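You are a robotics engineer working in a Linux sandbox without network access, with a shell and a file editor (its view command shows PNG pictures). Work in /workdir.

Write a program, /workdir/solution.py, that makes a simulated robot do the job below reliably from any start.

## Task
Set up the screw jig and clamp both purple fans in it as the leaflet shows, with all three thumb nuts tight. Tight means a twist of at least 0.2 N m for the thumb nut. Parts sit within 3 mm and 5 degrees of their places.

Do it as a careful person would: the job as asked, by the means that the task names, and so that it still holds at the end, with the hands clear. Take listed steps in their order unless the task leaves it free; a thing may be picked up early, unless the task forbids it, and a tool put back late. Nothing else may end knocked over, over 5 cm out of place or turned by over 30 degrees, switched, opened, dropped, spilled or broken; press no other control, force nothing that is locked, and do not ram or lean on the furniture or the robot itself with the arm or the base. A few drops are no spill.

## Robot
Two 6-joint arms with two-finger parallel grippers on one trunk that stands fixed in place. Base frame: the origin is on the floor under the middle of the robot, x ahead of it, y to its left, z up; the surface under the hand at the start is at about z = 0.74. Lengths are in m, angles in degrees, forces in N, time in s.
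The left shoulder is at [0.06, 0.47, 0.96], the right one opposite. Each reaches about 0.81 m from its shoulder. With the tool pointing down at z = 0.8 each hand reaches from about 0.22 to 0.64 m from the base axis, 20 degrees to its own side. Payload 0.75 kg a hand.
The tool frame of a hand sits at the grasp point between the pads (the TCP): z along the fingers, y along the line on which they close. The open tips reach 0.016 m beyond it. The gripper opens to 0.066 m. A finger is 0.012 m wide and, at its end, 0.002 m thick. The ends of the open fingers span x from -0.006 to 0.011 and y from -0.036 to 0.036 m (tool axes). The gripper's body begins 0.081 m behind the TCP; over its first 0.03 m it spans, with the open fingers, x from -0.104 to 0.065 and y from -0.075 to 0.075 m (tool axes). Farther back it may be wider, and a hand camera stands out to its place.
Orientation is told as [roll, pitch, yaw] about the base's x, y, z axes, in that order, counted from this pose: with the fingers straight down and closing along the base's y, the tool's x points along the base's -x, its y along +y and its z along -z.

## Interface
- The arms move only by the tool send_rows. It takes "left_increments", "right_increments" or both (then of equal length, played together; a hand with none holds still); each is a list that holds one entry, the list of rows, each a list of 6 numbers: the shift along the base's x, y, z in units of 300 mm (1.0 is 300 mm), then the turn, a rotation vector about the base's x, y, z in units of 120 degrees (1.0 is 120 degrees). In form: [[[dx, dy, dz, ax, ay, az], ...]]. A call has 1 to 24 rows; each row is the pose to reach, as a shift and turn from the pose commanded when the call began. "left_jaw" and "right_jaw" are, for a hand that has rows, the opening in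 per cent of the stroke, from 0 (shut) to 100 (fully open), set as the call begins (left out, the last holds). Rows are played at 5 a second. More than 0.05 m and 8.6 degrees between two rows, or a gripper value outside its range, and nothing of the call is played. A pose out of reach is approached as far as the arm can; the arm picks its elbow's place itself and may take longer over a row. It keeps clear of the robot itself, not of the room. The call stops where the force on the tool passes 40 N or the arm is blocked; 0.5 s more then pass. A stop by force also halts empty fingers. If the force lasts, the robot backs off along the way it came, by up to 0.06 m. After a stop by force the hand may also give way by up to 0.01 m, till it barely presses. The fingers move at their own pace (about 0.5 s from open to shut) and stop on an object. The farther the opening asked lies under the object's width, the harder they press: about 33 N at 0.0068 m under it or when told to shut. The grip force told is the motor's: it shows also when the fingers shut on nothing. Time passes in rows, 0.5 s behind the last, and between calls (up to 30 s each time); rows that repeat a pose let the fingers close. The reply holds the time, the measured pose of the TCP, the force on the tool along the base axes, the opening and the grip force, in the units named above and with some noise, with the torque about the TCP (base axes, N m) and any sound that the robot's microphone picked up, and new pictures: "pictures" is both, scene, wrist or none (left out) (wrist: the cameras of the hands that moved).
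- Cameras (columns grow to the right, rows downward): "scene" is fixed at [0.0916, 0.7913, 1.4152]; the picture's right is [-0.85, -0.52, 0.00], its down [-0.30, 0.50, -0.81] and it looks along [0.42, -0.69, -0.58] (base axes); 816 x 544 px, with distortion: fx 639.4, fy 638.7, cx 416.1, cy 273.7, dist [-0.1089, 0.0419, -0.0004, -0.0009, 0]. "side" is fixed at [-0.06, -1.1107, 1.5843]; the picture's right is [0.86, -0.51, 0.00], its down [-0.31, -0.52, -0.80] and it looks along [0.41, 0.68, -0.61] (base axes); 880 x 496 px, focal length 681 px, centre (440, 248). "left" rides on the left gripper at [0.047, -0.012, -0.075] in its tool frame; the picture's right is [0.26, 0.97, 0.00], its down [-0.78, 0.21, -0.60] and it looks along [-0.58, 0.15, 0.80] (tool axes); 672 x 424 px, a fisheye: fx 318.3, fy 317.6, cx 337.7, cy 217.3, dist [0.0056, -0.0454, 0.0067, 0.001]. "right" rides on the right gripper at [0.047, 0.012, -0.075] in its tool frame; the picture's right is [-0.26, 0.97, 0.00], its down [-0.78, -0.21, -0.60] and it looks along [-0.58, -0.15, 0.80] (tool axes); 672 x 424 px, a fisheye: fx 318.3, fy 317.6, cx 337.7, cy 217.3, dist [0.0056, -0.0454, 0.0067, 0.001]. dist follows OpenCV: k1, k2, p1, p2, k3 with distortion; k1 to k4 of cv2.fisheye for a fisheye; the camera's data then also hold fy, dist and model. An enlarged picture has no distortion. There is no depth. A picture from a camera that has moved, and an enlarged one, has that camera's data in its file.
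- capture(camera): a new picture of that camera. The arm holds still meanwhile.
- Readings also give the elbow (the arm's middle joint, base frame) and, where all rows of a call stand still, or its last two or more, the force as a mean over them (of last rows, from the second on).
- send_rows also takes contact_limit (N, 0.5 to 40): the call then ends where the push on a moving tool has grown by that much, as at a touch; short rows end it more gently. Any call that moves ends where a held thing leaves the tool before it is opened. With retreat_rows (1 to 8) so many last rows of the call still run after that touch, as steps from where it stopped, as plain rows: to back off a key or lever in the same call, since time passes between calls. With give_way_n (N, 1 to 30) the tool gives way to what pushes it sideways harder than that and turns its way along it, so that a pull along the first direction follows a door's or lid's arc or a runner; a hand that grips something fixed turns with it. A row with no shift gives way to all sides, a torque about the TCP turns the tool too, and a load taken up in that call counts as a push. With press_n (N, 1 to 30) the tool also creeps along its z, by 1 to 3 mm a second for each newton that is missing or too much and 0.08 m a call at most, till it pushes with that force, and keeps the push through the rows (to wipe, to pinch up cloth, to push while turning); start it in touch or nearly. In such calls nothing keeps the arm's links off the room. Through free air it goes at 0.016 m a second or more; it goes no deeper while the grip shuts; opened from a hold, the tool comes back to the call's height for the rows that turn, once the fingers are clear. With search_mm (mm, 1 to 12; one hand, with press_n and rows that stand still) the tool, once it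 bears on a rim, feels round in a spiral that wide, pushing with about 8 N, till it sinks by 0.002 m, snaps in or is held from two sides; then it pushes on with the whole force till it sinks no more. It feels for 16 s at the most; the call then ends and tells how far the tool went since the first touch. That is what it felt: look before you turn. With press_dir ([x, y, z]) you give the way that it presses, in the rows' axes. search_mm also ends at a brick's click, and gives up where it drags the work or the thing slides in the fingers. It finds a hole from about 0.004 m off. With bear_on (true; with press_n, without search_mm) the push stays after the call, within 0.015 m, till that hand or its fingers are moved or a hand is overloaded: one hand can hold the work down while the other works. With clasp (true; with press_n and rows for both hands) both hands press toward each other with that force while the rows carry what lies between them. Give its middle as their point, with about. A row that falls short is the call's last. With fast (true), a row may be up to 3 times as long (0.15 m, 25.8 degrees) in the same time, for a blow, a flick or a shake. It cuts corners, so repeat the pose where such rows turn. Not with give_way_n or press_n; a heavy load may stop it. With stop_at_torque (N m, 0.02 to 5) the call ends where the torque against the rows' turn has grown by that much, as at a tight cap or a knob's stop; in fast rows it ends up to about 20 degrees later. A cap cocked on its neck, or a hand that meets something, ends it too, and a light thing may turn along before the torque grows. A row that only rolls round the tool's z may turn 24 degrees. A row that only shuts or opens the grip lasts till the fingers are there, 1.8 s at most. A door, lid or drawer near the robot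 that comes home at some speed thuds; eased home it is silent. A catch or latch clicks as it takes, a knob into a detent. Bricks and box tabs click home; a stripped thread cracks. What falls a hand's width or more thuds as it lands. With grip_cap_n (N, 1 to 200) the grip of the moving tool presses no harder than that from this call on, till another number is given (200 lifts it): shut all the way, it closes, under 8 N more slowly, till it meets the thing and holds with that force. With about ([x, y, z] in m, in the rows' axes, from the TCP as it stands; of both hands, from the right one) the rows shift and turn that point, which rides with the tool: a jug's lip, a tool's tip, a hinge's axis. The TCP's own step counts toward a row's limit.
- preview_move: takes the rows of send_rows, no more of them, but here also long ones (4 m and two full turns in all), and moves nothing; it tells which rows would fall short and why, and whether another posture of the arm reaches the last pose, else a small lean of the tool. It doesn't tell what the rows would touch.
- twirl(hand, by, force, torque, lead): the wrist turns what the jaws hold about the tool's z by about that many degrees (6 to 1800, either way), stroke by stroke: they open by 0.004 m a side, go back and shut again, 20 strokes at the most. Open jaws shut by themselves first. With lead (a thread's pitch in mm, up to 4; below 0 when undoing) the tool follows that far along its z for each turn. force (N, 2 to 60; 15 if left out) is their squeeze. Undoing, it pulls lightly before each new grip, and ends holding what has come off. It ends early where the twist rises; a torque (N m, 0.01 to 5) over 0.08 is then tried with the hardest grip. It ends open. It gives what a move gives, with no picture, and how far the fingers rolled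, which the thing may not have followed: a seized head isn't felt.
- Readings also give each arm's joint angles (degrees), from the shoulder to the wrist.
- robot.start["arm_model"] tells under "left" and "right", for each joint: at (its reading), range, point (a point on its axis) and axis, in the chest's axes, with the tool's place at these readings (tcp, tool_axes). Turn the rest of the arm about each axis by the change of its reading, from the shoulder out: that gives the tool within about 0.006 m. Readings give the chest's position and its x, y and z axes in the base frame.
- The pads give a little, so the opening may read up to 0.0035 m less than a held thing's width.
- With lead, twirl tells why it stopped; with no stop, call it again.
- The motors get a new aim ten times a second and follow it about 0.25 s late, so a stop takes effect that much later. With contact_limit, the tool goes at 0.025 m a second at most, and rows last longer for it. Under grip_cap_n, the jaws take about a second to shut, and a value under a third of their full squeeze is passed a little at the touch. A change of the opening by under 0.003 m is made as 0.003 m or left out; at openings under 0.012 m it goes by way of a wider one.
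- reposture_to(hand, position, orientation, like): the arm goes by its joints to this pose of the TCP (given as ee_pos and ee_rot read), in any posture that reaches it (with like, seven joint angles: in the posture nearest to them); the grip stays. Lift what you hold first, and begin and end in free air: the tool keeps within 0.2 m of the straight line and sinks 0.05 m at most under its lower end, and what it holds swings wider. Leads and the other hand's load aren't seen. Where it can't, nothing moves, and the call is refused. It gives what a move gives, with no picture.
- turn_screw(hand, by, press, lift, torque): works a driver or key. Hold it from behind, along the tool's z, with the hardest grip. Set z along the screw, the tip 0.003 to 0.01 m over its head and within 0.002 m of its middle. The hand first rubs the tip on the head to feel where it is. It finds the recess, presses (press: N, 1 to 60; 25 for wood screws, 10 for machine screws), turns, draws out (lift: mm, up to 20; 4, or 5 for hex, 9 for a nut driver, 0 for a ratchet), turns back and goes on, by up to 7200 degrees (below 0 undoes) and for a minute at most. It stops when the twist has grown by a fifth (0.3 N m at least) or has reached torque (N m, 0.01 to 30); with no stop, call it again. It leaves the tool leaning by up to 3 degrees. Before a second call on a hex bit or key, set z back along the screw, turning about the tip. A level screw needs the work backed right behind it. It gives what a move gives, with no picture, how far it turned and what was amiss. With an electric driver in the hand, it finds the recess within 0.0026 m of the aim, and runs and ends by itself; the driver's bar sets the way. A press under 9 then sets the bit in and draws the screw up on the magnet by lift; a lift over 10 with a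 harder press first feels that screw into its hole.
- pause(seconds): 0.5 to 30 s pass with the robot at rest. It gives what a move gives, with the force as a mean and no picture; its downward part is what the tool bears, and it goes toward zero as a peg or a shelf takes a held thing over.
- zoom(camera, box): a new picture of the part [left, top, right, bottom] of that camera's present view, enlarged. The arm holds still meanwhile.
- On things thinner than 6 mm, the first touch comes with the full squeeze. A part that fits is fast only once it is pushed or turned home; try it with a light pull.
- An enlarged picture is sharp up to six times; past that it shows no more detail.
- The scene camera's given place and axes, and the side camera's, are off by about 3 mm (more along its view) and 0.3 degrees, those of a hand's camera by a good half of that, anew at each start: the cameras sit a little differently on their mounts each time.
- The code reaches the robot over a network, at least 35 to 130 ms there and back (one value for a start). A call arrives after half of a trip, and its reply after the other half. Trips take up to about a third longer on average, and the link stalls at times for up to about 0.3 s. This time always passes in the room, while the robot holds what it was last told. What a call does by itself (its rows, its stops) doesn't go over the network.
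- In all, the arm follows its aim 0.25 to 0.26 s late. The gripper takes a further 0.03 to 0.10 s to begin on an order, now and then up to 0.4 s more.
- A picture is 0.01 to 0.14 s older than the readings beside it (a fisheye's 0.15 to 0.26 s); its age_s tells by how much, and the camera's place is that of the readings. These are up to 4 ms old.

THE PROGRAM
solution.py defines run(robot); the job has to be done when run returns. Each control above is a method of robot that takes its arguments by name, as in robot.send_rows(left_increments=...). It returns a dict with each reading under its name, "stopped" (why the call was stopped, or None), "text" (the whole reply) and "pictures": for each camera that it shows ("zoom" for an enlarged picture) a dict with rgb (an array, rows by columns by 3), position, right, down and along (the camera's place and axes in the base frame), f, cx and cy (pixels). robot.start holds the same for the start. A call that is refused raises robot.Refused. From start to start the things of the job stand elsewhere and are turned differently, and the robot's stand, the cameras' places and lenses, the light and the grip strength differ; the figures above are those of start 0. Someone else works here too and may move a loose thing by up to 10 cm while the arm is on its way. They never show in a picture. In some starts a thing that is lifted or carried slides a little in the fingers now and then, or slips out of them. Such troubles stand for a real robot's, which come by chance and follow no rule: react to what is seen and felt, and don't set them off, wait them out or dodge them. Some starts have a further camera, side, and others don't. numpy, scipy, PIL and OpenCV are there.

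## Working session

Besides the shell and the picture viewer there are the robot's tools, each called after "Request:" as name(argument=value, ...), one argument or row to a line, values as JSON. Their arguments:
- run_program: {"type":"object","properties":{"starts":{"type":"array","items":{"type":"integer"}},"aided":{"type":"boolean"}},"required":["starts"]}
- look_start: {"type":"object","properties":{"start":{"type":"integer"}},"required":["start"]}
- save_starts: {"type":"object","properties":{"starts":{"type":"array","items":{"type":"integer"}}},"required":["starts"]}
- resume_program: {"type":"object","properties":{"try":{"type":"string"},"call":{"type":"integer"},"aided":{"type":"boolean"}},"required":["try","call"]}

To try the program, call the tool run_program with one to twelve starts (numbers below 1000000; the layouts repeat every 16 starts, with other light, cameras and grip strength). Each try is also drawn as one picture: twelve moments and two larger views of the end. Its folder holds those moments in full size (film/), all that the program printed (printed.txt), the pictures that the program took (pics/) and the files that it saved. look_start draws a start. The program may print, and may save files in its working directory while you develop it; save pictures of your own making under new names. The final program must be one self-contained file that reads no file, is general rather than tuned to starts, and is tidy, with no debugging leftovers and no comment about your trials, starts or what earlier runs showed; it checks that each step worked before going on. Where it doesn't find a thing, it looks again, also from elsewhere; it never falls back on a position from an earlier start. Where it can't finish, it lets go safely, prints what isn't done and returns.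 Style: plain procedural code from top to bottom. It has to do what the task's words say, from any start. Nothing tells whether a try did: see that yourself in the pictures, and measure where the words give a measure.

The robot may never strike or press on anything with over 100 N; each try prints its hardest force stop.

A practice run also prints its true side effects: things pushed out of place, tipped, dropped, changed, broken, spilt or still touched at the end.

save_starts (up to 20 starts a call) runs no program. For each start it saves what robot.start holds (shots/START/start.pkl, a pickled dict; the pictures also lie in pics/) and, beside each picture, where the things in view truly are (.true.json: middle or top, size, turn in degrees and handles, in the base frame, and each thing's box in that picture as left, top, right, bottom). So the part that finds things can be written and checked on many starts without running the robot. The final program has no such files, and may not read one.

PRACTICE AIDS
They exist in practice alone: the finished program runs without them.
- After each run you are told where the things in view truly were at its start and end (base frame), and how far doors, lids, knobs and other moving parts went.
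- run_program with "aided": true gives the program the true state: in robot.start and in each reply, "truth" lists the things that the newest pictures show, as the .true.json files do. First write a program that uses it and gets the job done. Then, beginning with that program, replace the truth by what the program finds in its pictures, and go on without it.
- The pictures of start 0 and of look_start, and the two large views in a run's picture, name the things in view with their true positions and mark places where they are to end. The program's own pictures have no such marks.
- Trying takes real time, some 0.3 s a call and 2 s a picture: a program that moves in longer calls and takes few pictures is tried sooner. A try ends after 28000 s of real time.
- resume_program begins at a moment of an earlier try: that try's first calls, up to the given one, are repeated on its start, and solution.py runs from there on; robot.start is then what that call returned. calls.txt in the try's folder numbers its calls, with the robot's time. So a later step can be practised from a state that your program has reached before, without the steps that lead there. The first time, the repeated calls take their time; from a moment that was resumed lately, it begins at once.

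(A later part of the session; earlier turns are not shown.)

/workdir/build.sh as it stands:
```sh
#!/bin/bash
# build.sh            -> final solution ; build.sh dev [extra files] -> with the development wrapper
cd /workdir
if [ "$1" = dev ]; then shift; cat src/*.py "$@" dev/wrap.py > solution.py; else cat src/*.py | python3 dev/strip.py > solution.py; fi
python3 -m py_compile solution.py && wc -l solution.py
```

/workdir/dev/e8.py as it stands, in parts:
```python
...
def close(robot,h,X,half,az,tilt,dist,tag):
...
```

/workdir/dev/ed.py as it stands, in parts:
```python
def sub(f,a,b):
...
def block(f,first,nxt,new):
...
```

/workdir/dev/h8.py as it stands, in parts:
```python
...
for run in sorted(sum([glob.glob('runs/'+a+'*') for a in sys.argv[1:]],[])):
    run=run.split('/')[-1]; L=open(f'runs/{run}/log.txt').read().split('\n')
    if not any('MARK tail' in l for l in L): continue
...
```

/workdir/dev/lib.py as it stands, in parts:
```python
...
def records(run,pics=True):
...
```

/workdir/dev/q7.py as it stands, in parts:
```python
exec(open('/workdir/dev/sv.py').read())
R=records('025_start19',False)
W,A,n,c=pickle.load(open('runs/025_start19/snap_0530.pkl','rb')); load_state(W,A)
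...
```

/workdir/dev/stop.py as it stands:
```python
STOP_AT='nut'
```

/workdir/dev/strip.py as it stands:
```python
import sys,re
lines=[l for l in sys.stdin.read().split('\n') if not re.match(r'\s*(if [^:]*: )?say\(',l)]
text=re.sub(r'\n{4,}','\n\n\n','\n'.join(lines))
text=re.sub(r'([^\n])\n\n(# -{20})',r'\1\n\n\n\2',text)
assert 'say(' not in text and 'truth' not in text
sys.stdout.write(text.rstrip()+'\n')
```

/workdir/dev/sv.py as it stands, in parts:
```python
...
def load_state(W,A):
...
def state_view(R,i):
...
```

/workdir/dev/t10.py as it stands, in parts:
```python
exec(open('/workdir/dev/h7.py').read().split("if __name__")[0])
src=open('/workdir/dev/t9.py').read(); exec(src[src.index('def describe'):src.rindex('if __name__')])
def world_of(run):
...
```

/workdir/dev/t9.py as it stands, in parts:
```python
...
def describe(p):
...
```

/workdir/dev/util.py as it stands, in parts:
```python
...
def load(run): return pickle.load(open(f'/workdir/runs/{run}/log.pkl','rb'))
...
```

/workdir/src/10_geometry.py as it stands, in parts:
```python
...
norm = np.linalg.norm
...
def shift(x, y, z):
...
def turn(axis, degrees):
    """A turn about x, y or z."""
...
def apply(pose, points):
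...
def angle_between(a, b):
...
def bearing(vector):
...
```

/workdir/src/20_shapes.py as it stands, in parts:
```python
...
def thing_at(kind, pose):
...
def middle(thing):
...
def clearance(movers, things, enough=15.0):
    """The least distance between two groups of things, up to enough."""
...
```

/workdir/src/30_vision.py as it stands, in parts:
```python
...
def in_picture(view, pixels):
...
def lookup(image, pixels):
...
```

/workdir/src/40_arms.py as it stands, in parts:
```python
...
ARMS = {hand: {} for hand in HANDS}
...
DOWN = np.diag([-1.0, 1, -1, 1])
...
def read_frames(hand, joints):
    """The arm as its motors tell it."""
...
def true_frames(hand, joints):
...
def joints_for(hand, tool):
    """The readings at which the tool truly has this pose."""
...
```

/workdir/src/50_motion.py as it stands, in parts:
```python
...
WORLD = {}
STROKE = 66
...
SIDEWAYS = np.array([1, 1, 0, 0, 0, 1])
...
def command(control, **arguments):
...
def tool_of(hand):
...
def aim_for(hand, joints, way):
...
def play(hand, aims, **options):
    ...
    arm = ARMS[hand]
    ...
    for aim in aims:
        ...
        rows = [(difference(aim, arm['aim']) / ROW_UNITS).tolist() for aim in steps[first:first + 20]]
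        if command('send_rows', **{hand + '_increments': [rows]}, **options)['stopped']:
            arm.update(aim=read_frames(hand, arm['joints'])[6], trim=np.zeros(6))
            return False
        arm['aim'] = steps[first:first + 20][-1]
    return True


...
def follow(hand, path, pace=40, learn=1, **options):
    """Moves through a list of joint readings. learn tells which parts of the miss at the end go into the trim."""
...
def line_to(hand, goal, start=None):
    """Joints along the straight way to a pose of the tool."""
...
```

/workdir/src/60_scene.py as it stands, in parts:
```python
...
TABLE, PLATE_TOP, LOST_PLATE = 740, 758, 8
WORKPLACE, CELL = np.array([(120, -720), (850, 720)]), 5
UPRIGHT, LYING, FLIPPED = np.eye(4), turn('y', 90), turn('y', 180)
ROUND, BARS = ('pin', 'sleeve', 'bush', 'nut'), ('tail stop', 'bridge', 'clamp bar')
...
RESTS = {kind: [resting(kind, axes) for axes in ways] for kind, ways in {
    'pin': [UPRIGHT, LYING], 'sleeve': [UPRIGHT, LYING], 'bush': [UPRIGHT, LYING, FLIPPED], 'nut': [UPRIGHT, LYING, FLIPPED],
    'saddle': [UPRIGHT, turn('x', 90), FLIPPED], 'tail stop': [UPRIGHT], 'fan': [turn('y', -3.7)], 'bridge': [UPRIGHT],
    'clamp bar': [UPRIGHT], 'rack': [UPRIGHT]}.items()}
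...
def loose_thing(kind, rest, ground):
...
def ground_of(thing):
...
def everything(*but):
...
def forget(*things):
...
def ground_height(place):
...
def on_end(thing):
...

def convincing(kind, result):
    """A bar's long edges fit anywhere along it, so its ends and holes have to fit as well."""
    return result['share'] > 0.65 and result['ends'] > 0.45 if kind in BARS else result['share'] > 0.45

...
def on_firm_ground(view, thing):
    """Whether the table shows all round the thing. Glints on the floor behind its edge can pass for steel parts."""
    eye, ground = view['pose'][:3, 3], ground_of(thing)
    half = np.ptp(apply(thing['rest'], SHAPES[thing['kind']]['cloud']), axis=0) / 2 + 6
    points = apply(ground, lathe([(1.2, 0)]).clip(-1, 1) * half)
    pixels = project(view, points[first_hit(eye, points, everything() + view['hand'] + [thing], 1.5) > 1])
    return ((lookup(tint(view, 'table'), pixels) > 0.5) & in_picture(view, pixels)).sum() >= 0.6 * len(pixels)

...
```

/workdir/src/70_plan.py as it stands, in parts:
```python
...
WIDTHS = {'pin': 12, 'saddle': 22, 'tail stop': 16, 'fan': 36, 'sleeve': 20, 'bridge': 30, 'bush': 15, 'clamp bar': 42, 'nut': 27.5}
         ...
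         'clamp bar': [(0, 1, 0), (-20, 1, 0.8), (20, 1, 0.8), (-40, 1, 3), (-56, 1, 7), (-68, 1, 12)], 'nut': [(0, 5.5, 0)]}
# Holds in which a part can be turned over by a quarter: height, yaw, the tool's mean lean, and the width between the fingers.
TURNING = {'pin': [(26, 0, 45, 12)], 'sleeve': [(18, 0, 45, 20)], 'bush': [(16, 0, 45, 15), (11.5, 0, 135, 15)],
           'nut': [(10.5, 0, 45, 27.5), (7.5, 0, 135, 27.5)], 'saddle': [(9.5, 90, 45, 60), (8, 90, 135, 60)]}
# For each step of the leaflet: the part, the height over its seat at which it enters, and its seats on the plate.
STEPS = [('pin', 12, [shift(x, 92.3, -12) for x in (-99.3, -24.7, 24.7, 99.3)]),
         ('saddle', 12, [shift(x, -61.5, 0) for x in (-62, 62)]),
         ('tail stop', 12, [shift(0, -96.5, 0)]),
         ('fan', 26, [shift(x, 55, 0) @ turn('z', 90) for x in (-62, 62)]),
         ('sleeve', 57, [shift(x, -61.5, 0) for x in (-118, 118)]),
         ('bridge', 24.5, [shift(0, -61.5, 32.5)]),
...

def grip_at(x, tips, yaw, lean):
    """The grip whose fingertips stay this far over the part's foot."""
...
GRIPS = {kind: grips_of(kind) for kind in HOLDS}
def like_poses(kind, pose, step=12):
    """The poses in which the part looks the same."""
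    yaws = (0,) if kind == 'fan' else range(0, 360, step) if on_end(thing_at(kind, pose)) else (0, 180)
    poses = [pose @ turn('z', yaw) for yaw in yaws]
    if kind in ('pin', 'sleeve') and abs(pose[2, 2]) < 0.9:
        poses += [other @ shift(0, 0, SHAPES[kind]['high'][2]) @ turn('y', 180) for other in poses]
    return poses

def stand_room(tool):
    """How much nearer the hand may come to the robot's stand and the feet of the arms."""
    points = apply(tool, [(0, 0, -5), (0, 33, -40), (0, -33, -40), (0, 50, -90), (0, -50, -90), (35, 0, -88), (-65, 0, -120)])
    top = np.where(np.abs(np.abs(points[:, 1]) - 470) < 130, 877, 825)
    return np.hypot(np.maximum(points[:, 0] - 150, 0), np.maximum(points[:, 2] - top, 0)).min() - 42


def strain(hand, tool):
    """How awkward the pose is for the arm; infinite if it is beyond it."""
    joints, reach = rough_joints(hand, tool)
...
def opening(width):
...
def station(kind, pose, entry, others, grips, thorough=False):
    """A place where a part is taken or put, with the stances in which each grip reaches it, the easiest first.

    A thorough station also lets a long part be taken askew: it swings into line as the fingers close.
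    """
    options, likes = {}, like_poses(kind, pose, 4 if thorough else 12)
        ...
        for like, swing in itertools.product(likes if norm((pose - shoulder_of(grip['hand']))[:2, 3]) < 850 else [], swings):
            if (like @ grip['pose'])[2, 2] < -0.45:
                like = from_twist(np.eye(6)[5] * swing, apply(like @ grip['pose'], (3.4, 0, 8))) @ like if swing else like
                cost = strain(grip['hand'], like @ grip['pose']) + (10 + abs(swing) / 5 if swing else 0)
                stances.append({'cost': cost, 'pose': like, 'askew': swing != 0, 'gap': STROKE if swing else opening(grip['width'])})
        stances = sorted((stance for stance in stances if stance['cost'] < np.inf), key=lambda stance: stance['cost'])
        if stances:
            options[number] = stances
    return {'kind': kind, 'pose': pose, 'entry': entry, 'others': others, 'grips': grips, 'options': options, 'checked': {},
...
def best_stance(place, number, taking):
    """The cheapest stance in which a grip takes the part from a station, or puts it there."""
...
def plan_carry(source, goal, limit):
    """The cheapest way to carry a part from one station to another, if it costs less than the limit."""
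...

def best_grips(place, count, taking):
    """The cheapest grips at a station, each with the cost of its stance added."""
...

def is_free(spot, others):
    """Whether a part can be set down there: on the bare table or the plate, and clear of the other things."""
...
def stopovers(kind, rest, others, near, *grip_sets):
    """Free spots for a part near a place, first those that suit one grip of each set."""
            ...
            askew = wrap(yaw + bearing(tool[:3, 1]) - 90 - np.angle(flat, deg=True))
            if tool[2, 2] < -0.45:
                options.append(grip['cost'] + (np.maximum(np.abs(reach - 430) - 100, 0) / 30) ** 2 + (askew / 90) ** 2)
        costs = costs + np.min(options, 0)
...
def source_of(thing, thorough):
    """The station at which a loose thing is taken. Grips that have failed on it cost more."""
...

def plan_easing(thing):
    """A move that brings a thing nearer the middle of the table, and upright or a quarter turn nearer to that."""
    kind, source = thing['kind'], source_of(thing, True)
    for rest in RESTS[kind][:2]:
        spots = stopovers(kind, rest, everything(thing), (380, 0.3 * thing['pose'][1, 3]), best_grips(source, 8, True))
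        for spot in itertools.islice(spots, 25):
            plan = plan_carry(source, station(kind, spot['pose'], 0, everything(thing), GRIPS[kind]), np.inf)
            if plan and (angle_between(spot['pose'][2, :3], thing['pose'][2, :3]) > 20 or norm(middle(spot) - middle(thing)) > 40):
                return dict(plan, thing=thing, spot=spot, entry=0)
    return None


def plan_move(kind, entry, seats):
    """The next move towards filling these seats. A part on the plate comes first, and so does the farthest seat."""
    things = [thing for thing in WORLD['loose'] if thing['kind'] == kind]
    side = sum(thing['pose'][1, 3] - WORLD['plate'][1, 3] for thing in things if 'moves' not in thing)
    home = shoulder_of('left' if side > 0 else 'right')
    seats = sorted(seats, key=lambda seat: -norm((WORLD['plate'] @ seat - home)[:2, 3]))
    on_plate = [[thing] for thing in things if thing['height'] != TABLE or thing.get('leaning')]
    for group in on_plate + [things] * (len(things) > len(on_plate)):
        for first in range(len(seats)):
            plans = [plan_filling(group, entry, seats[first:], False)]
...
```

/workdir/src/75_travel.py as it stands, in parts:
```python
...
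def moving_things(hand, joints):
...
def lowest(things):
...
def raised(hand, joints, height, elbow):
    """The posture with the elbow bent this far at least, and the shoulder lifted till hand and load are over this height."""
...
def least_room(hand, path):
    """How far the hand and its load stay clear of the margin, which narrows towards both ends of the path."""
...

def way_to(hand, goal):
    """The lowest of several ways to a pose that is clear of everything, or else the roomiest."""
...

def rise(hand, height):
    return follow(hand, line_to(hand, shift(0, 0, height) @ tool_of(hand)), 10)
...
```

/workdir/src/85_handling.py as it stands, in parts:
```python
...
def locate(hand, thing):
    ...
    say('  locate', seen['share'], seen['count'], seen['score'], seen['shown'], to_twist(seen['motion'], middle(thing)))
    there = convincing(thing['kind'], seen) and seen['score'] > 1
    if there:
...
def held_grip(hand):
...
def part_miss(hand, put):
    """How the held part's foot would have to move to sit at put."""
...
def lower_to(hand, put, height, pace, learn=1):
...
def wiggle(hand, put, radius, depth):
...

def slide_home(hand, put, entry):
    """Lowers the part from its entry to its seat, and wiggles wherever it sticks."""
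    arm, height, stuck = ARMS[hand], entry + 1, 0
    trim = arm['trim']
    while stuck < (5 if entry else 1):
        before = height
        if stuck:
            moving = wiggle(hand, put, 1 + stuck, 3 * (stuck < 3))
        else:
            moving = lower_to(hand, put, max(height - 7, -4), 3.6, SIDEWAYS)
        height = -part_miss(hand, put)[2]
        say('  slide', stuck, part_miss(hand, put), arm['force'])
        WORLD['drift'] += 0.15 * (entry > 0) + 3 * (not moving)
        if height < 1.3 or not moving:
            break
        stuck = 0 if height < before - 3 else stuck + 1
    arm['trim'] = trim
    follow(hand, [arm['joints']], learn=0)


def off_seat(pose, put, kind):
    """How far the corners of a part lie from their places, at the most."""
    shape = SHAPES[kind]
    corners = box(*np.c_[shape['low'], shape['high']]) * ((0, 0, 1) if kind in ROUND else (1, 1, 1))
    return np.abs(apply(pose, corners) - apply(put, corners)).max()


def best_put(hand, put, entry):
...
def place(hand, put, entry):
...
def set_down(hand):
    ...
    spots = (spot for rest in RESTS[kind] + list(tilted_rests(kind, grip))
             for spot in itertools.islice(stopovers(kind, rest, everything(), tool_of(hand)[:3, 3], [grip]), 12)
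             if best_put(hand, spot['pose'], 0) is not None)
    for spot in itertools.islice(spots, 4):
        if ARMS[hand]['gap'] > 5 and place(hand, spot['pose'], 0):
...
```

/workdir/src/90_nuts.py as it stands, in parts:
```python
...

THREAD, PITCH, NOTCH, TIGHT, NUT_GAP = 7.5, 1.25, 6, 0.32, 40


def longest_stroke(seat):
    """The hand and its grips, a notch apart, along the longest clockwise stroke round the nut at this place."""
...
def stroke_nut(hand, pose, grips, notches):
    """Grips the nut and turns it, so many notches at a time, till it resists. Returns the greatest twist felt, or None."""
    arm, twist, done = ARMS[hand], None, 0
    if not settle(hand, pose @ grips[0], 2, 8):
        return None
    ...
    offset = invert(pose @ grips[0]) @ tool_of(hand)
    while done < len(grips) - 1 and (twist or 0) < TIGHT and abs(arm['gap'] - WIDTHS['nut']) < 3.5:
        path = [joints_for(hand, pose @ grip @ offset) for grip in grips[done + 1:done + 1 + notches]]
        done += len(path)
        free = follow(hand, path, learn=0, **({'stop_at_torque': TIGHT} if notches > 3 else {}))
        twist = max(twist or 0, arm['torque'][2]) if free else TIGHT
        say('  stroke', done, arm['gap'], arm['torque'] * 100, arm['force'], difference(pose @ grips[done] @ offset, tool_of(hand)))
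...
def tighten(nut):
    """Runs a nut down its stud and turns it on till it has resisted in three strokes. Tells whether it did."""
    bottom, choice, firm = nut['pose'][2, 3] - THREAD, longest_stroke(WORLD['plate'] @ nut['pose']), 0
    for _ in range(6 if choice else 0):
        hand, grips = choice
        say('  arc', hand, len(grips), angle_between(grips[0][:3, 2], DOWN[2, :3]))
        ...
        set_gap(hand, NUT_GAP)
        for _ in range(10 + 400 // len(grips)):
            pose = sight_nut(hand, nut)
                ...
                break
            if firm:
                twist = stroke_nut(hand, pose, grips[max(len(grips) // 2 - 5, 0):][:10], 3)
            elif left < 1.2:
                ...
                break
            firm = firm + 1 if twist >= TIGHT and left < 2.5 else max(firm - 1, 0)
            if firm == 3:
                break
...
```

```bash
cd /workdir && cat dev/ed.py && cat > dev/e9.py <<'E'
exec(open('dev/ed.py').read())
block('70_plan','def stand_room','def strain','''def stand_room(tool):
    """How much nearer the hand may come to the robot's stand and the feet of the arms."""
    points = np.array([(0, 35, -3), (0, 57, -72), (45, 18, -84), (-92, 16, -113)])
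    points = apply(tool, np.vstack([points, points * (1, -1, 1)]))
    top = np.where(np.abs(np.abs(points[:, 1]) - 470) < 90, 865, 810)
    return np.hypot(np.maximum(points[:, 0] - 161, 0), np.maximum(points[:, 2] - top, 0)).min() - 33


''')
sub('50_motion','''        if command('send_rows', **{hand + '_increments': [rows]}, **options)['stopped']:
            arm.update(aim=read_frames(hand, arm['joints'])[6], trim=np.zeros(6))
            return False
''','''        reply = command('send_rows', **{hand + '_increments': [rows]}, **options)
        if reply['stopped']:
            arm.update(aim=read_frames(hand, arm['joints'])[6], trim=np.zeros(6))
            return False
        if 'out of reach' in reply['text']:
            arm['aim'] = aim_for(hand, arm['joints'], arm['way'])
            return False
''')
sub('60_scene','''    """Whether the table shows all round the thing. Glints on the floor behind its edge can pass for steel parts."""''',
'''    """Whether the table shows round the thing. Glints on the floor behind its edge can pass for steel parts."""''')
sub('60_scene',"in_picture(view, pixels)).sum() >= 0.6 * len(pixels)","in_picture(view, pixels)).sum() >= needed * len(pixels)")
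sub('60_scene',"    eye, ground = view['pose'][:3, 3], ground_of(thing)\n","    eye, ground, needed = view['pose'][:3, 3], ground_of(thing), 0.3 if thing['score'] > 1.4 else 0.6\n")
sub('60_scene',"def convincing(kind, result):","def convincing(kind, result, share=0.5):")
sub('60_scene',"return result['share'] > 0.65 and","return result['share'] > share and")
sub('85_handling',"there = convincing(thing['kind'], seen) and","there = convincing(thing['kind'], seen, 0.65) and")
E
python3 dev/e9.py && grep -n "convincing" src/*.py | cut -c1-150
```

```text
def sub(f,a,b):
    s=open('/workdir/src/'+f).read(); assert s.count(a)==1,(f,s.count(a),a); open('/workdir/src/'+f,'w').write(s.replace(a,b))
def block(f,first,nxt,new):
    s=open('/workdir/src/'+f).read(); a=s.index(first); b=s.index(nxt,a+1) if nxt else len(s); open('/workdir/src/'+f,'w').write(s[:a]+new+s[b:])Traceback (most recent call last):
  File "/workdir/dev/e9.py", line 2, in <module>
    block('70_plan','def stand_room','def strain','''def stand_room(tool):
    ~~~~~^^^^^^^^^^^^^^^^^^^^^^^^^^^^^^^^^^^^^^^^^^^^^^^^^^^^^^^^^^^^^^^^^
        """How much nearer the hand may come to the robot's stand and the feet of the arms."""
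        ^^^^^^^^^^^^^^^^^^^^^^^^^^^^^^^^^^^^^^^^^^^^^^^^^^^^^^^^^^^^^^^^^^^^^^^^^^^^^^^^^^^^^^
    ...<5 lines>...
    
    
    ''')
    ^^^^
  File "<string>", line 4, in block
FileNotFoundError: [Errno 2] No such file or directory: '/workdir/src/70_plan'
```

```bash
cd /workdir && sed -i "s#'/workdir/src/'+f)#'/workdir/src/'+f.replace('.py','')+'.py')#g; s#'/workdir/src/'+f,#'/workdir/src/'+f.replace('.py','')+'.py',#g" dev/ed.py && python3 dev/e9.py && grep -n "convincing" src/*.py | cut -c1-150
```

```text
src/60_scene.py:219:def convincing(kind, result, share=0.5):
src/85_handling.py:10:    there = convincing(thing['kind'], seen, 0.65) and seen['score'] > 1
src/85_handling.py:61:        if any(convincing(kind, result) and result['share'] > enough for result in results):
src/85_handling.py:63:    result = max(results, key=lambda result: (convincing(kind, result), result['share'] * result['count']))
src/85_handling.py:68:    if convincing(kind, result):
src/85_handling.py:70:    return convincing(kind, result)
```

```bash
cd /workdir && cat > dev/e9.py <<'E'
exec(open('dev/ed.py').read())
block('70_plan','# Holds in which a part can be turned','# For each step','''# Holds for a part that lies or stands on its head: height, yaw, the tool's mean lean, and the width between the fingers.
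TURNING = {'pin': [(26, 0, 45, 12), (20, 0, 90, 12)], 'sleeve': [(18, 0, 45, 20), (16, 0, 90, 20)],
           'bush': [(16, 0, 45, 15), (14.5, 0, 90, 15), (11.5, 0, 135, 15)],
           'nut': [(10.5, 0, 45, 27.5), (10.5, 0, 90, 27.5), (7.5, 0, 135, 27.5)],
           'saddle': [(9.5, 90, 45, 60), (9, 90, 90, 60), (8, 90, 135, 60)]}
''')
block('70_plan','def best_grips','def is_free','''def best_grips(place, count, taking, rest=UPRIGHT):
    """The cheapest grips at a station that also suit the part at this rest, each with the cost of its stance added."""
    grips, likes, best = place['grips'], like_poses(place['kind'], rest, 360), []
    for number in sorted(place['options'], key=lambda number: grips[number]['cost'] + place['options'][number][0]['cost']):
        if len(best) < count and any(points_down(like @ grips[number]['pose']) for like in likes):
            cost = grips[number]['cost'] + best_stance(place, number, taking)['cost']
            best += [dict(grips[number], cost=cost)] * int(cost < np.inf)
    return best


''')
sub('70_plan',"def grip_at(",'''def points_down(tool):
    return tool[2, 2] < -0.45


def grip_at(''')
sub('70_plan',"if (like @ grip['pose'])[2, 2] < -0.45:","if points_down(like @ grip['pose']):")
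sub('70_plan',"            if tool[2, 2] < -0.45:\n","            if points_down(tool):\n")
block('70_plan','def plan_easing','def plan_move','''def plan_easing(thing):
    """A move that brings a thing nearer the middle of the table: upright, or else lying so that the next move can set it up."""
    kind, others, plans = thing['kind'], everything(thing), []
    source = dict(source_of(thing, True), **{'least room': -2.4})
    onward = [grip for grip in GRIPS[kind] if points_down(grip['pose'])]
    for rest in RESTS[kind][:2]:
        spots = stopovers(kind, rest, others, (380, 0.3 * thing['pose'][1, 3]), best_grips(source, 8, True, rest), onward)
        for spot in itertools.islice(spots, 60):
            if angle_between(spot['pose'][:3, 2], thing['pose'][:3, 2]) > 20 or norm(middle(spot) - middle(thing)) > 40:
                between = station(kind, spot['pose'], 0, others, GRIPS[kind])
                plan, next_grips = plan_carry(source, between, np.inf), best_grips(between, 1, True)
                if plan and next_grips:
                    plans.append(dict(plan, thing=thing, spot=spot, entry=0, cost=plan['cost'] + next_grips[0]['cost']))
            if len(plans) == 8:
                break
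        if plans:
            return min(plans, key=lambda plan: plan['cost'])
    return None


''')
E
python3 dev/e9.py && cat dev/t9.py | head -40; ls dev/cache2_*
```

```text
exec(open('/workdir/dev/t8.py').read().split("if __name__")[0])
def world_of(run):
    fn=(sorted(glob.glob(f'/workdir/runs/{run}/snap_*.pkl'))+[f'/workdir/dev/cache_{run}.pkl'])[0]
    if os.path.exists(fn):
        W,A=pickle.load(open(fn,'rb'))[:2]; WORLD.clear(); WORLD.update(W); [ARMS[h].update(A[h],held=None) for h in HANDS]; WORLD.update(lost=[],drift=0); [t.update(rest=RESTS['nut'][0]) for t in WORLD['loose'] if t['kind']=='nut']; return
    V=views_of(run); st=WORLD['robot'].start; take_readings(st); V+=[view_of(h,st['pictures'][h]) for h in HANDS]
    V=calibrate(V); WORLD['fixed']=[spot_leaflet(V)]; notice(V)
    WORLD['table']=map_table(V)
    pickle.dump(({k:v for k,v in WORLD.items() if k!='robot'},ARMS),open(fn,'wb'))
def describe(p):
    h=p['grip']['hand']; tl=('T' if p['grip']['width']==39.4 else '')+('A' if p['take']['askew'] else ''); p=dict(p,grip=p['grip']['pose']); ta,pu=p['take']['pose']@p['grip'],p['put']@p['grip']
    return '%s%s %.1f lean%d x%d r%d/%d'%(h[0].upper()+tl,'' if 'seat' in p else '>seat' if 'entry' in p['spot'] else '>(%d,%d,%d)'%tuple(p['put'][:3,3]),p['cost'],round(np.degrees(np.arctan2(p['grip'][2,0]*-1,-p['grip'][2,2]))),apply(p['grip'],(3.4,0,8))[0],rough_joints(h,ta)[1],rough_joints(h,pu)[1])
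if __name__=='__main__':
  say=lambda *a:None
  for run in sys.argv[1:]:
    world_of(run); t=time.time(); print('=====',run)
    for kind,entry,seats in STEPS:
        out=[]; seats=list(seats); t1=time.time()
        for _ in range(10):
            if not seats: break
            p=plan_move(kind,entry,seats)
            if not p: out.append('NONE' if any(t['kind']==kind for t in WORLD['loose']) else 'none'); WORLD['seated'].append(thing_at(kind,seats.pop(0))); continue
            out.append(describe(p)); WORLD['loose']=[t for t in WORLD['loose'] if t is not p['thing']]
            if 'seat' in p: WORLD['seated'].append(thing_at(kind,p['seat'])); seats=[q for q in seats if q is not p['seat']]
            else: WORLD['loose'].append(dict(p['spot'],moves=p['thing'].get('moves',0)+1))
        print(kind,' | '.join(out),'(%.0f s)'%(time.time()-t1))
    print('%.0f s'%(time.time()-t))
dev/cache2_023_start10.pkl
dev/cache2_023_start11.pkl
dev/cache2_023_start2.pkl
dev/cache2_023_start6.pkl
```

```bash
cd /workdir && cat > dev/t13.py <<'E'
# Monte Carlo of the planner: one thing moved by up to 10 cm and toppled
exec(open('/workdir/dev/sv.py').read())
src=open('/workdir/dev/t9.py').read(); exec(src[src.index('def describe'):src.rindex('if __name__')])
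say=lambda *a:None
def setup(run,kind,seed):
    marks=[l.split()[0][1:] for l in open(f'runs/{run}/log.txt') if l.strip().endswith('MARK '+kind)]
    if not marks: return None
    W,A,n,c=pickle.load(open(f'runs/{run}/snap_{int(marks[0]):04d}.pkl','rb')); WORLD.clear(); load_state(W,A); WORLD['lost']=[]
    rng=np.random.default_rng([seed,len(kind),int(run.split('start')[1])]); things=[t for t in WORLD['loose'] if t['kind']==kind]
    if not things: return None
    th=things[rng.integers(len(things))]; rest=rng.integers(len(RESTS[kind]))
    for _ in range(200):
        a,r=rng.uniform(0,6.28),rng.uniform(30,100); p=middle(th)[:2]+r*np.array([np.cos(a),np.sin(a)])
        yaw=rng.uniform(0,360) if kind in ROUND or rest else bearing(th['pose'][:3,0])+rng.uniform(-25,25)
        new=loose_thing(kind,RESTS[kind][rest],shift(*p,TABLE)@turn('z',yaw))
        if lookup(WORLD['table'],(p-WORKPLACE[0])/CELL) and clearance([new],everything(th),8)>=8 and ground_height(middle(new))==TABLE: break
    else: return None
    forget(th); WORLD['loose'].append(new); return new,rest,yaw
def trial(run,kind,seed):
    s=setup(run,kind,seed)
    if not s: return
    new,rest,yaw=s; _,entry,seats=[q for q in STEPS if q[0]==kind][0]; seats=list(seats); out=[]; t=time.time(); worst=0
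    gap=clearance([new],everything(new),30)
    for _ in range(2*len(seats)+5):
        if not seats or not any(t['kind']==kind for t in WORLD['loose']): break
        t1=time.time(); p=plan_move(kind,entry,seats); worst=max(worst,time.time()-t1)
        if not p: out.append('NONE'); break
        if p['thing'] is new or p['thing'].get('tag'): out.append(describe(p).split(' x')[0])
        forget(p['thing'])
        if 'seat' in p: WORLD['seated'].append(thing_at(kind,p['seat'])); seats=[q for q in seats if q is not p['seat']]
        else: WORLD['loose'].append(dict(p['spot'],moves=p['thing'].get('moves',0)+1,tag=p['thing'] is new or p['thing'].get('tag')))
    else: out.append('LOOP')
    print(run,kind,seed,'rest',rest,middle(new)[:2].round(),'yaw %.0f gap %.0f:'%(yaw,gap),' | '.join(out),'(%.0f s, %.0f)'%(time.time()-t,worst),flush=True)
if __name__=='__main__':
    for run in sys.argv[2:]:
        for kind,_,_ in STEPS: trial(run,kind,int(sys.argv[1]))
E
(OMP_NUM_THREADS=1 OPENBLAS_NUM_THREADS=1 python3 dev/t13.py 0 025_start{19,20,22,23,24,26} > /tmp/mc0.txt 2>&1 &) ; (OMP_NUM_THREADS=1 OPENBLAS_NUM_THREADS=1 python3 dev/t13.py 0 025_start{27,29,30,32,33,34} > /tmp/mc1.txt 2>&1 &) ; sleep 420; cat /tmp/mc0.txt /tmp/mc1.txt | sed 's/025_start//; s/  */ /g' | cut -c1-190
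```

```text
19 pin 0 rest 0 [563. 136.] yaw 222 gap 18: L 4.9 lean50 (7 s, 4)
19 saddle 0 rest 1 [ 480. -368.] yaw 125 gap 18: R 23.1 lean55 (1 s, 1)
19 tail stop 0 rest 0 [ 582. -425.] yaw -161 gap 30: R 1.1 lean10 (0 s, 0)
19 fan 0 rest 0 [681. 232.] yaw 17 gap 30: L>seat 16.3 lean45 | R 6.3 lean45 (2 s, 2)
19 sleeve 0 rest 1 [ 447. -470.] yaw 242 gap 30: R 3.4 lean50 (0 s, 0)
19 bridge 0 rest 0 [ 612. -271.] yaw -157 gap 13: R 1.1 lean20 (0 s, 0)
19 bush 0 rest 1 [490. 307.] yaw 73 gap 9: L 12.4 lean-45 (5 s, 4)
19 clamp bar 0 rest 0 [ 688. -356.] yaw -157 gap 30: R 18.4 lean50 (0 s, 0)
20 pin 0 rest 0 [317. 401.] yaw 174 gap 17: L 0.0 lean0 (2 s, 1)
20 saddle 0 rest 2 [ 620. -480.] yaw 95 gap 30: RA>(323,-133,751) 51.6 lean145 | R 21.1 lean-35 (3 s, 2)
20 tail stop 0 rest 0 [ 408. -361.] yaw 182 gap 30: R 2.1 lean10 (0 s, 0)
20 fan 0 rest 0 [622. 304.] yaw 1 gap 30: L 5.6 lean10 (5 s, 3)
20 sleeve 0 rest 1 [ 344. -135.] yaw 200 gap 12: R 6.8 lean-40 (0 s, 0)
20 bridge 0 rest 0 [ 463. -162.] yaw 176 gap 20: R 1.8 lean30 (0 s, 0)
20 bush 0 rest 0 [485. 507.] yaw 28 gap 30: L 3.5 lean30 (10 s, 4)
20 clamp bar 0 rest 0 [ 462. -283.] yaw 158 gap 14: R>(320,-100,740) 4.2 lean0 | L 1.2 lean30 (1 s, 1)
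20 nut 0 rest 1 [ 620. -371.] yaw 174 gap 30: R 4.5 lean50 (0 s, 0)
22 pin 0 rest 1 [365. 1.] yaw 48 gap 14: L>(460,-40,758) 13.8 lean-55 | L 3.6 lean45 (23 s, 20)
22 saddle 0 rest 0 [ 609. -587.] yaw -122 gap 30: R 20.9 lean-35 (1 s, 1)
22 tail stop 0 rest 0 [ 517. -388.] yaw 153 gap 9: R 0.9 lean10 (0 s, 0)
22 fan 0 rest 0 [650. 313.] yaw -8 gap 30: L 5.2 lean30 (2 s, 2)
22 sleeve 0 rest 0 [ 621. -420.] yaw 319 gap 30: R 2.6 lean40 (0 s, 0)
22 bridge 0 rest 0 [ 473. -256.] yaw 182 gap 14: R 0.8 lean20 (0 s, 0)
22 bush 0 rest 2 [341. 227.] yaw 91 gap 24: L>(353,93,747) 17.4 lean-125 | L 12.4 lean-45 (7 s, 3)
22 clamp bar 0 rest 0 [ 526. -382.] yaw 192 gap 27: R>(520,-260,740) 13.9 lean10 | R 10.8 lean50 (1 s, 0)
22 nut 0 rest 1 [ 616. -296.] yaw 264 gap 30: NONE (1 s, 1)
23 pin 0 rest 1 [393. 336.] yaw 241 gap 11: L 9.0 lean55 (5 s, 3)
23 saddle 0 rest 1 [ 349. -391.] yaw 274 gap 23: RA 35.5 lean55 (1 s, 1)
23 tail stop 0 rest 0 [ 437. -399.] yaw -163 gap 30: R 1.5 lean10 (0 s, 0)
23 fan 0 rest 0 [482. 319.] yaw 5 gap 9: L 1.9 lean20 (0 s, 0)
23 sleeve 0 rest 1 [ 547. -342.] yaw 274 gap 30: R 3.5 lean50 (0 s, 0)
23 bridge 0 rest 0 [ 522. -179.] yaw -181 gap 11: R 0.9 lean20 (0 s, 0)
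23 bush 0 rest 2 [219. 433.] yaw 271 gap 26: L>(293,-153,747) 19.2 lean135 | R 12.5 lean-45 (10 s, 4)
23 clamp bar 0 rest 0 [ 426. -218.] yaw -194 gap 30: R 4.6 lean40 (0 s, 0)
23 nut 0 rest 1 [ 631. -270.] yaw 127 gap 29: R 6.9 lean55 (0 s, 0)
24 pin 0 rest 0 [768. 117.] yaw 88 gap 30: NONE (3 s, 1)
24 saddle 0 rest 1 [ 418. -532.] yaw 283 gap 18: R 22.6 lean55 (1 s, 1)
24 tail stop 0 rest 0 [ 802. -582.] yaw 104 gap 30: NONE (0 s, 0)
24 fan 0 rest 0 [684. 260.] yaw -29 gap 30: L>(512,124,742) 7.8 lean20 | R 3.5 lean30 (5 s, 3)
24 sleeve 0 rest 1 [ 729. -416.] yaw 112 gap 30: NONE (1 s, 1)
24 bridge 0 rest 0 [ 544. -260.] yaw 197 gap 25: R 0.1 lean10 (0 s, 0)
24 bush 0 rest 0 [312. 304.] yaw 55 gap 24: L>(370,40,740) 5.4 lean0 | R 2.4 lean20 (20 s, 7)
24 clamp bar 0 rest 0 [ 604. -386.] yaw 191 gap 30: R 0.6 lean20 (0 s, 0)
24 nut 0 rest 0 [ 591. -540.] yaw 88 gap 30: R 1.5 lean30 (1 s, 0)
26 pin 0 rest 1 [235. 460.] yaw 48 gap 30: L 14.9 lean55 (6 s, 3)
26 saddle 0 rest 2 [ 353. -504.] yaw 318 gap 30: R>(462,-275,751) 41.7 lean-125 | R 22.4 lean45 (2 s, 1)
26 tail stop 0 rest 0 [ 299. -334.] yaw 165 gap 30: R 0.6 lean0 (0 s, 0)
26 fan 0 rest 0 [445. 395.] yaw -5 gap 30: L 0.0 lean0 (0 s, 0)
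26 sleeve 0 rest 1 [ 558. -142.] yaw 310 gap 13: R>(284,-191,750) 14.4 lean-100 | R 4.0 lean55 (2 s, 1)
26 bridge 0 rest 0 [ 394. -187.] yaw 174 gap 19: R 0.1 lean0 (0 s, 0)
26 bush 0 rest 0 [242. -4.] yaw 50 gap 24: R 2.0 lean0 (5 s, 2)
26 clamp bar 0 rest 0 [ 316. -246.] yaw 188 gap 30: R 1.5 lean30 (0 s, 0)
26 nut 0 rest 1 [ 463. -486.] yaw 195 gap 30: R 4.6 lean50 (1 s, 0)
27 pin 0 rest 1 [481. 219.] yaw 332 gap 25: L>(307,249,746) 16.0 lean-90 | L 8.8 lean55 (5 s, 2)
27 saddle 0 rest 2 [267. -68.] yaw 143 gap 19: L>(333,-153,751) 43.1 lean145 | R 23.1 lean55 (5 s, 4)
27 tail stop 0 rest 0 [ 405. -331.] yaw 127 gap 12: R>(290,40,740) 4.1 lean10 | L 0.6 lean0 (1 s, 1)
27 fan 0 rest 0 [483. 552.] yaw 4 gap 30: L 0.0 lean0 (0 s, 0)
27 sleeve 0 rest 1 [ 338. -434.] yaw 143 gap 30: R 3.5 lean50 (3 s, 2)
27 bridge 0 rest 0 [ 558. -129.] yaw 171 gap 11: R>(280,60,740) 4.2 lean20 | L 0.0 lean0 (0 s, 0)
27 bush 0 rest 1 [241. 463.] yaw 115 gap 15: L>(381,215,747) 19.5 lean125 | L 12.1 lean-45 (9 s, 5)
27 clamp bar 0 rest 0 [ 427. -231.] yaw -204 gap 30: R 2.8 lean40 (0 s, 0)
27 nut 0 rest 2 [ 270. -123.] yaw 332 gap 30: R>(324,-154,754) 12.7 lean145 | R 3.4 lean45 (5 s, 2)
29 pin 0 rest 0 [428. 600.] yaw 313 gap 23: L 1.7 lean30 (1 s, 0)
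29 saddle 0 rest 1 [ 350. -137.] yaw 333 gap 28: R 23.4 lean45 (1 s, 1)
29 tail stop 0 rest 0 [ 570. -229.] yaw 181 gap 17: R 3.3 lean30 (0 s, 0)
29 fan 0 rest 0 [559. 457.] yaw 4 gap 30: L 1.2 lean20 (0 s, 0)
29 sleeve 0 rest 1 [ 390. -319.] yaw 308 gap 11: R 3.5 lean50 (3 s, 2)
29 bridge 0 rest 0 [ 458. -107.] yaw 178 gap 9: R 3.7 lean45 (0 s, 0)
29 bush 0 rest 1 [289. 251.] yaw 11 gap 30: L 12.2 lean-45 (8 s, 5)
29 clamp bar 0 rest 0 [ 631. -148.] yaw -172 gap 30: R>(330,-40,740) 8.5 lean20 | L 3.9 lean30 (2 s, 2)
29 nut 0 rest 0 [ 579. -228.] yaw 313 gap 30: R>(330,20,740) 3.1 lean10 | L 0.0 lean0 (3 s, 2)
30 pin 0 rest 1 [418. 512.] yaw 65 gap 12: L 10.8 lean55 (6 s, 2)
30 saddle 0 rest 1 [ 396. -152.] yaw 183 gap 30: R 21.4 lean-45 (2 s, 2)
30 tail stop 0 rest 0 [ 594. -412.] yaw 148 gap 30: R 3.1 lean30 (0 s, 0)
30 fan 0 rest 0 [655. 366.] yaw -0 gap 30: L 7.6 lean45 (1 s, 1)
30 sleeve 0 rest 0 [ 444. -232.] yaw 310 gap 13: R 0.5 lean20 (2 s, 2)
30 bridge 0 rest 0 [ 586. -145.] yaw -184 gap 14: R 3.9 lean45 (0 s, 0)
30 bush 0 rest 2 [465. 471.] yaw 117 gap 12: L>(382,209,747) 17.6 lean-125 | L 12.2 lean-45 (6 s, 3)
30 clamp bar 0 rest 0 [ 593. -233.] yaw 144 gap 30: R>(390,-20,740) 13.9 lean10 | L 10.7 lean45 (1 s, 1)
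30 nut 0 rest 1 [ 675. -311.] yaw 55 gap 30: R>(374,-94,754) 12.3 lean-125 | R 5.8 lean55 (2 s, 1)
32 pin 0 rest 0 [283. 97.] yaw 18 gap 29: R 2.9 lean40 (2 s, 1)
32 saddle 0 rest 0 [ 376. -529.] yaw 142 gap 30: R 2.5 lean30 (0 s, 0)
32 tail stop 0 rest 0 [ 425. -249.] yaw 181 gap 30: R 1.1 lean10 (0 s, 0)
32 fan 0 rest 0 [521. 435.] yaw -10 gap 30: LT 11.4 lean30 (1 s, 1)
32 sleeve 0 rest 0 [ 487. -480.] yaw 110 gap 30: R 3.4 lean40 (0 s, 0)
32 bridge 0 rest 0 [ 585. -228.] yaw -157 gap 30: R 0.8 lean20 (0 s, 0)
32 bush 0 rest 1 [272. 191.] yaw 48 gap 20: L 13.1 lean-55 (6 s, 4)
32 clamp bar 0 rest 0 [ 620. -228.] yaw -156 gap 30: R 11.9 lean30 (0 s, 0)
32 nut 0 rest 0 [ 325. -128.] yaw 83 gap 23: L 1.1 lean30 (1 s, 0)
33 pin 0 rest 1 [518. 257.] yaw 166 gap 15: L>(410,240,740) 14.3 lean-45 | L 0.7 lean20 (5 s, 4)
33 saddle 0 rest 0 [ 317. -213.] yaw 77 gap 30: R 0.9 lean10 (0 s, 0)
33 tail stop 0 rest 0 [ 645. -259.] yaw 93 gap 13: R 2.7 lean30 (0 s, 0)
33 fan 0 rest 0 [641. 282.] yaw 1 gap 30: L 4.5 lean30 (0 s, 0)
33 sleeve 0 rest 0 [ 494. -379.] yaw 65 gap 20: R>(340,-20,740) 3.1 lean0 | L 0.1 lean10 (2 s, 2)
33 bridge 0 rest 0 [ 458. -188.] yaw 196 gap 10: R 2.3 lean30 (0 s, 0)
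33 bush 0 rest 0 [439. 372.] yaw 9 gap 8: L 2.0 lean0 (5 s, 2)
34 pin 0 rest 0 [350. 142.] yaw 108 gap 15: R 2.8 lean45 (2 s, 1)
34 saddle 0 rest 2 [ 328. -141.] yaw 257 gap 27: R>(437,-268,751) 42.5 lean-135 | R 21.5 lean-45 (3 s, 2)
34 tail stop 0 rest 0 [ 626. -597.] yaw 98 gap 30: R 1.1 lean10 (0 s, 0)
34 fan 0 rest 0 [604. 329.] yaw 0 gap 22: LT 11.1 lean20 (2 s, 2)
34 sleeve 0 rest 1 [ 448. -334.] yaw 315 gap 15: R 3.5 lean50 (1 s, 0)
34 bridge 0 rest 0 [ 482. -188.] yaw 183 gap 27: R 0.8 lean20 (0 s, 0)
34 bush 0 rest 2 [416. 314.] yaw 77 gap 13: L>(312,189,747) 17.7 lean-125 | L 12.2 lean-45 (9 s, 4)
34 clamp bar 0 rest 0 [ 635. -405.] yaw 182 gap 30: R 7.6 lean50 (1 s, 1)
34 nut 0 rest 0 [ 492. -480.] yaw 20 gap 30: R 2.8 lean45 (1 s, 0)
```

```bash
cd /workdir && cat > dev/e9.py <<'E'
exec(open('dev/ed.py').read())
sub('70_plan','''    yaws = (0,) if kind == 'fan' else range(0, 360, step) if on_end(thing_at(kind, pose)) else (0, 180)
    poses = [pose @ turn('z', yaw) for yaw in yaws]
''','''    yaws = (0,) if kind == 'fan' else range(0, 360, step) if on_end(thing_at(kind, pose)) else (0, 180)
    rolled = (-160, -20, 20, 160) if kind in ROUND and len(yaws) == 2 and step < 12 else ()
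    poses = [pose @ turn('z', yaw) for yaw in (*yaws, *rolled)]
''')
sub('70_plan','''                stances.append({'cost': cost, 'pose': like, 'askew': swing != 0, 'gap': STROKE if swing else opening(grip['width'])})
''','''                stances.append({'cost': cost, 'pose': like, 'askew': swing != 0, 'gap': STROKE if swing else opening(grip['width'])})
                if thorough and not entry and not swing:
                    stances.append(dict(stances[-1], cost=cost + 6, gap=grip['width'] + 5))
''')
sub('70_plan','''    A thorough station also lets a long part be taken askew: it swings into line as the fingers close.
''','''    A thorough station also lets the fingers open less, or take a long part askew: it swings into line as they close.
''')
block('75_travel','def way_to','def rise','''def ways_to(hand, goal):
    """Ways by the joints, higher and higher, and then straight ones."""
    start, end = ARMS[hand]['joints'], joints_for(hand, goal)
    for height, elbow in ((805, -90), (830, -90), (860, -90), (860, 0), (890, 25), (890, 50), (940, 65)):
        path = [raised(hand, start, height, -90), raised(hand, start, height, elbow),
                raised(hand, end, height, elbow), raised(hand, end, height, -90), end]
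        yield [joints for joints, before in zip(path, [start, *path]) if norm(joints - before) > 0.01] or [end]
    for height in (850, 900):
        first, last = (shift(0, 0, max(height - lowest(moving_things(hand, joints)), 0)) @ true_frames(hand, joints)[6] for joints in (start, end))
        yield line_to(hand, first) + line_to(hand, last, first) + line_to(hand, goal, last)


def way_to(hand, goal):
    """The first way to a pose that is clear of everything, or else the roomiest."""
    ways = []
    for path in ways_to(hand, goal):
        ways.append((least_room(hand, path), -len(ways), path))
        if ways[-1][0] >= 0:
            break
    say('  way', hand, [round(float(way[0]), 1) for way in ways])
    return max(ways, key=lambda way: way[:2])[2]


''')
E
python3 dev/e9.py && cat > dev/q8.py <<'E'
exec(open('/workdir/dev/t13.py').read().split("if __name__")[0])
say=print
R=records('025_start19',False)
v=state_view(R,508); WORLD['table']=pickle.load(open('runs/025_start19/snap_0530.pkl','rb'))[0]['table']
put=best_put('right',WORLD['plate']@STEPS[7][2][0],22.5); goal=shift(0,0,32.5)@put@held_grip('right')['pose']
p=way_to('right',goal); print(np.array(p)[::4].round(), ARMS['right']['joints'].round(), joints_for('right',goal).round())
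say=lambda *a:None
W,A,n,c=pickle.load(open('runs/025_start19/snap_0530.pkl','rb')); load_state(W,A)
print(describe(plan_move(*STEPS[7])))
trial('025_start22','nut',0)
W,A,n,c=pickle.load(open('runs/025_start33/snap_0482.pkl','rb')); load_state(W,A)
for _ in range(4):
    seats=[s for s in STEPS[6][2] if not any((t['seat']==s).all() for t in WORLD['seated'] if t['kind']=='bush')]
    p=plan_move('bush',9.5,seats); print(describe(p),stand_room(p['take']['pose']@p['grip']['pose']),stand_room(p['put']@p['grip']['pose']))
    if 'seat' in p: break
    forget(p['thing']); WORLD['loose'].append(dict(p['spot'],moves=p['thing'].get('moves',0)+1))
E
python3 dev/q8.py
```

```text
Traceback (most recent call last):
  File "/workdir/dev/q8.py", line 1, in <module>
    exec(open('/workdir/dev/t13.py').read().split("if __name__")[0])
    ~~~~^^^^^^^^^^^^^^^^^^^^^^^^^^^^^^^^^^^^^^^^^^^^^^^^^^^^^^^^^^^^
  File "<string>", line 3
    src=open('/workdir/dev/t9.py').read(); exec(src[src.index('def describe'):src.rindex('
                                                                                         ^
SyntaxError: unterminated string literal (detected at line 3)
```

```bash
cd /workdir && sed -i "1s/.*/exec(open('\/workdir\/dev\/t13.py').read().rsplit('if __name__',1)[0])/" dev/q8.py && python3 dev/q8.py
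```

```text
  way right [-98.5, -88.7, -53.1, -72.6, -41.6, -38.3, -12.8, 0.0]
[[  18.   46.    2. -151.   14.  158.]
 [  18.   39.    3. -133.   10.  140.]
 [  17.   36.    3.  148.    4. -149.]
 [  17.   39.   -3.   80.   21.  -96.]
 [  18.   47.  -19.   64.   42.  -91.]
 [  20.   63.  -52.   54.   68.  -85.]] [  18.   48.    1. -153.   16.  160.] [ 20.  65. -51.  54.  67. -87.]
R>(430,-280,740) 6.4 lean0 x0 r511/416
025_start22 nut 0 rest 1 [ 616. -296.] yaw 264 gap 30: R 6.3 lean-40 (1 s, 1)
L>(342,209,747) 17.6 lean-125 x4 r521/338 267.1235156359239 103.92653031150132
L 12.2 lean-45 x3 r494/516 74.39077271130958 240.95042331702047
```

```bash
cd /workdir && cp bak/src_run025/75_travel.py src/75_travel.py && cat > dev/e9.py <<'E'
exec(open('dev/ed.py').read())
sub('85_handling','''             if best_put(hand, spot['pose'], 0) is not None)
''','''             if clearance([spot], everything(), 18) >= 18 and best_put(hand, spot['pose'], 0) is not None)
''')
sub('85_handling',"tool_of(hand)[:3, 3], [grip]), 12)","tool_of(hand)[:3, 3], [grip]), 30)")
block('85_handling','def slide_home','def off_seat','''def slide_home(hand, put, entry):
    """Lowers the part from its entry to its seat, and wiggles wherever it sticks.

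    A short part would tip in the fingers if it were dragged far, so it is eased off for that.
    """
    arm, height, stuck = ARMS[hand], entry + 1, 0
    trim, depths = arm['trim'], ()
    while stuck < (5 if entry else 1):
        before = height
        if stuck == 1:
            aside = arm['held']['kind'] in ('bush', 'nut') and norm(part_miss(hand, put)[:2]) > 2
            depths = (-4, 3, 3, 2) if aside else (3, 3, 0, 0)
        if stuck:
            moving = wiggle(hand, put, 1 + stuck - (depths[0] < 0), depths[stuck - 1])
        else:
            moving = lower_to(hand, put, max(height - 7, -4), 3.6, SIDEWAYS)
        height = -part_miss(hand, put)[2]
        say('  slide', stuck, part_miss(hand, put), arm['force'])
        WORLD['drift'] += 0.15 * (entry > 0) + 3 * (not moving)
        if height < 1.3 or not moving:
            break
        stuck = 0 if height < before - 3 else stuck + 1
    arm['trim'] = trim
    follow(hand, [arm['joints']], learn=0)


''')
sub('90_nuts',"THREAD, PITCH, NOTCH, TIGHT, NUT_GAP = 7.5, 1.25, 6, 0.32, 40","THREAD, PITCH, NOTCH, NUT_GAP = 7.5, 1.25, 6, 40")
sub('90_nuts','''def longest_stroke(seat):''','''def tight_reading(grip):
    """The twist that a tight nut shows. The joints' friction is in it, and more so where the tool leans."""
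    return 0.28 + 0.001 * angle_between(grip[:3, 2], DOWN[2, :3])


def longest_stroke(seat):''')
sub('90_nuts',"    arm, twist, done = ARMS[hand], None, 0\n","    arm, tight, twist, done = ARMS[hand], tight_reading(grips[0]), None, 0\n")
sub('90_nuts',"    while done < len(grips) - 1 and (twist or 0) < TIGHT and abs(arm['gap'] - WIDTHS['nut']) < 3.5:\n",
"    while done < len(grips) - 1 and (twist or 0) < tight and abs(arm['gap'] - WIDTHS['nut']) < (2.4 if done else 3.5):\n")
sub('90_nuts',"{'stop_at_torque': TIGHT}","{'stop_at_torque': 0.32}")
sub('90_nuts',"if free else TIGHT","if free else tight")
sub('90_nuts','''longest_stroke(WORLD['plate'] @ nut['pose']), 0
''','''longest_stroke(WORLD['plate'] @ nut['pose']), 0
    resisted = False
''')
sub('90_nuts',"            if firm:\n","            if resisted:\n")
sub('90_nuts','''            firm = firm + 1 if twist >= TIGHT and left < 2.5 else max(firm - 1, 0)
''','''            firm = firm + 1 if twist >= tight_reading(grips[0]) and left < 2.5 else max(firm - 1, 0)
            resisted = firm or resisted and left < 0.6
''')
sub('90_nuts',"range(10 + 400 // len(grips))","range(14 + 500 // len(grips))")
E
python3 dev/e9.py && python3 dev/lint.py; ./build.sh dev; grep -n "MARK bush\|MARK tighten\|MARK clamp" runs/025_start{27,33,19,29}/log.txt | awk '{print $1,$4,$5}' | sed 's/runs.025_start//; s/.log.txt:[0-9]*:/ /' | tr '\n' ';' | cut -c1-900
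```

```text
unused ['__getattr__', '__init__', 'dump', 'txt']
2175 solution.py
27 [472 bush ;27 [503 bush ;27 [540 bush ;27 [561 bush ;27 [584 bush ;27 [605 bush ;27 [637 bush ;27 [658 clamp bar;27 [752 tighten ;27 [1052 tighten ;27 [1737 tighten ;33 [407 bush ;33 [427 bush ;33 [449 bush ;33 [461 bush ;33 [482 bush ;33 [503 bush ;33 [524 bush ;33 [543 bush ;33 [553 bush ;33 [563 bush ;33 [573 bush ;33 [583 bush ;33 [593 bush ;33 [603 bush ;33 [613 bush ;33 [623 bush ;33 [633 bush ;33 [643 bush ;33 [653 bush ;33 [663 bush ;33 [673 bush ;33 [683 bush ;33 [693 bush ;33 [703 bush ;33 [713 bush ;33 [723 bush ;33 [733 bush ;33 [743 bush ;33 [753 bush ;33 [763 bush ;19 [405 bush ;19 [427 bush ;19 [449 bush ;19 [469 bush ;19 [497 clamp bar;19 [530 clamp bar;19 [534 clamp bar;19 [537 clamp bar;19 [540 clamp bar;29 [379 bush ;29 [413 bush ;29 [435 bush ;29 [456 bush ;29 [478 clamp bar;29 [500 clamp bar;29 [616 tighten ;29 [750 tighten ;29 [944 tighten ;
```

```bash
cd /workdir && echo "STOP_AT='clamp bar'" > dev/stop.py && ./build.sh dev dev/stop.py
```

```text
2176 solution.py
```

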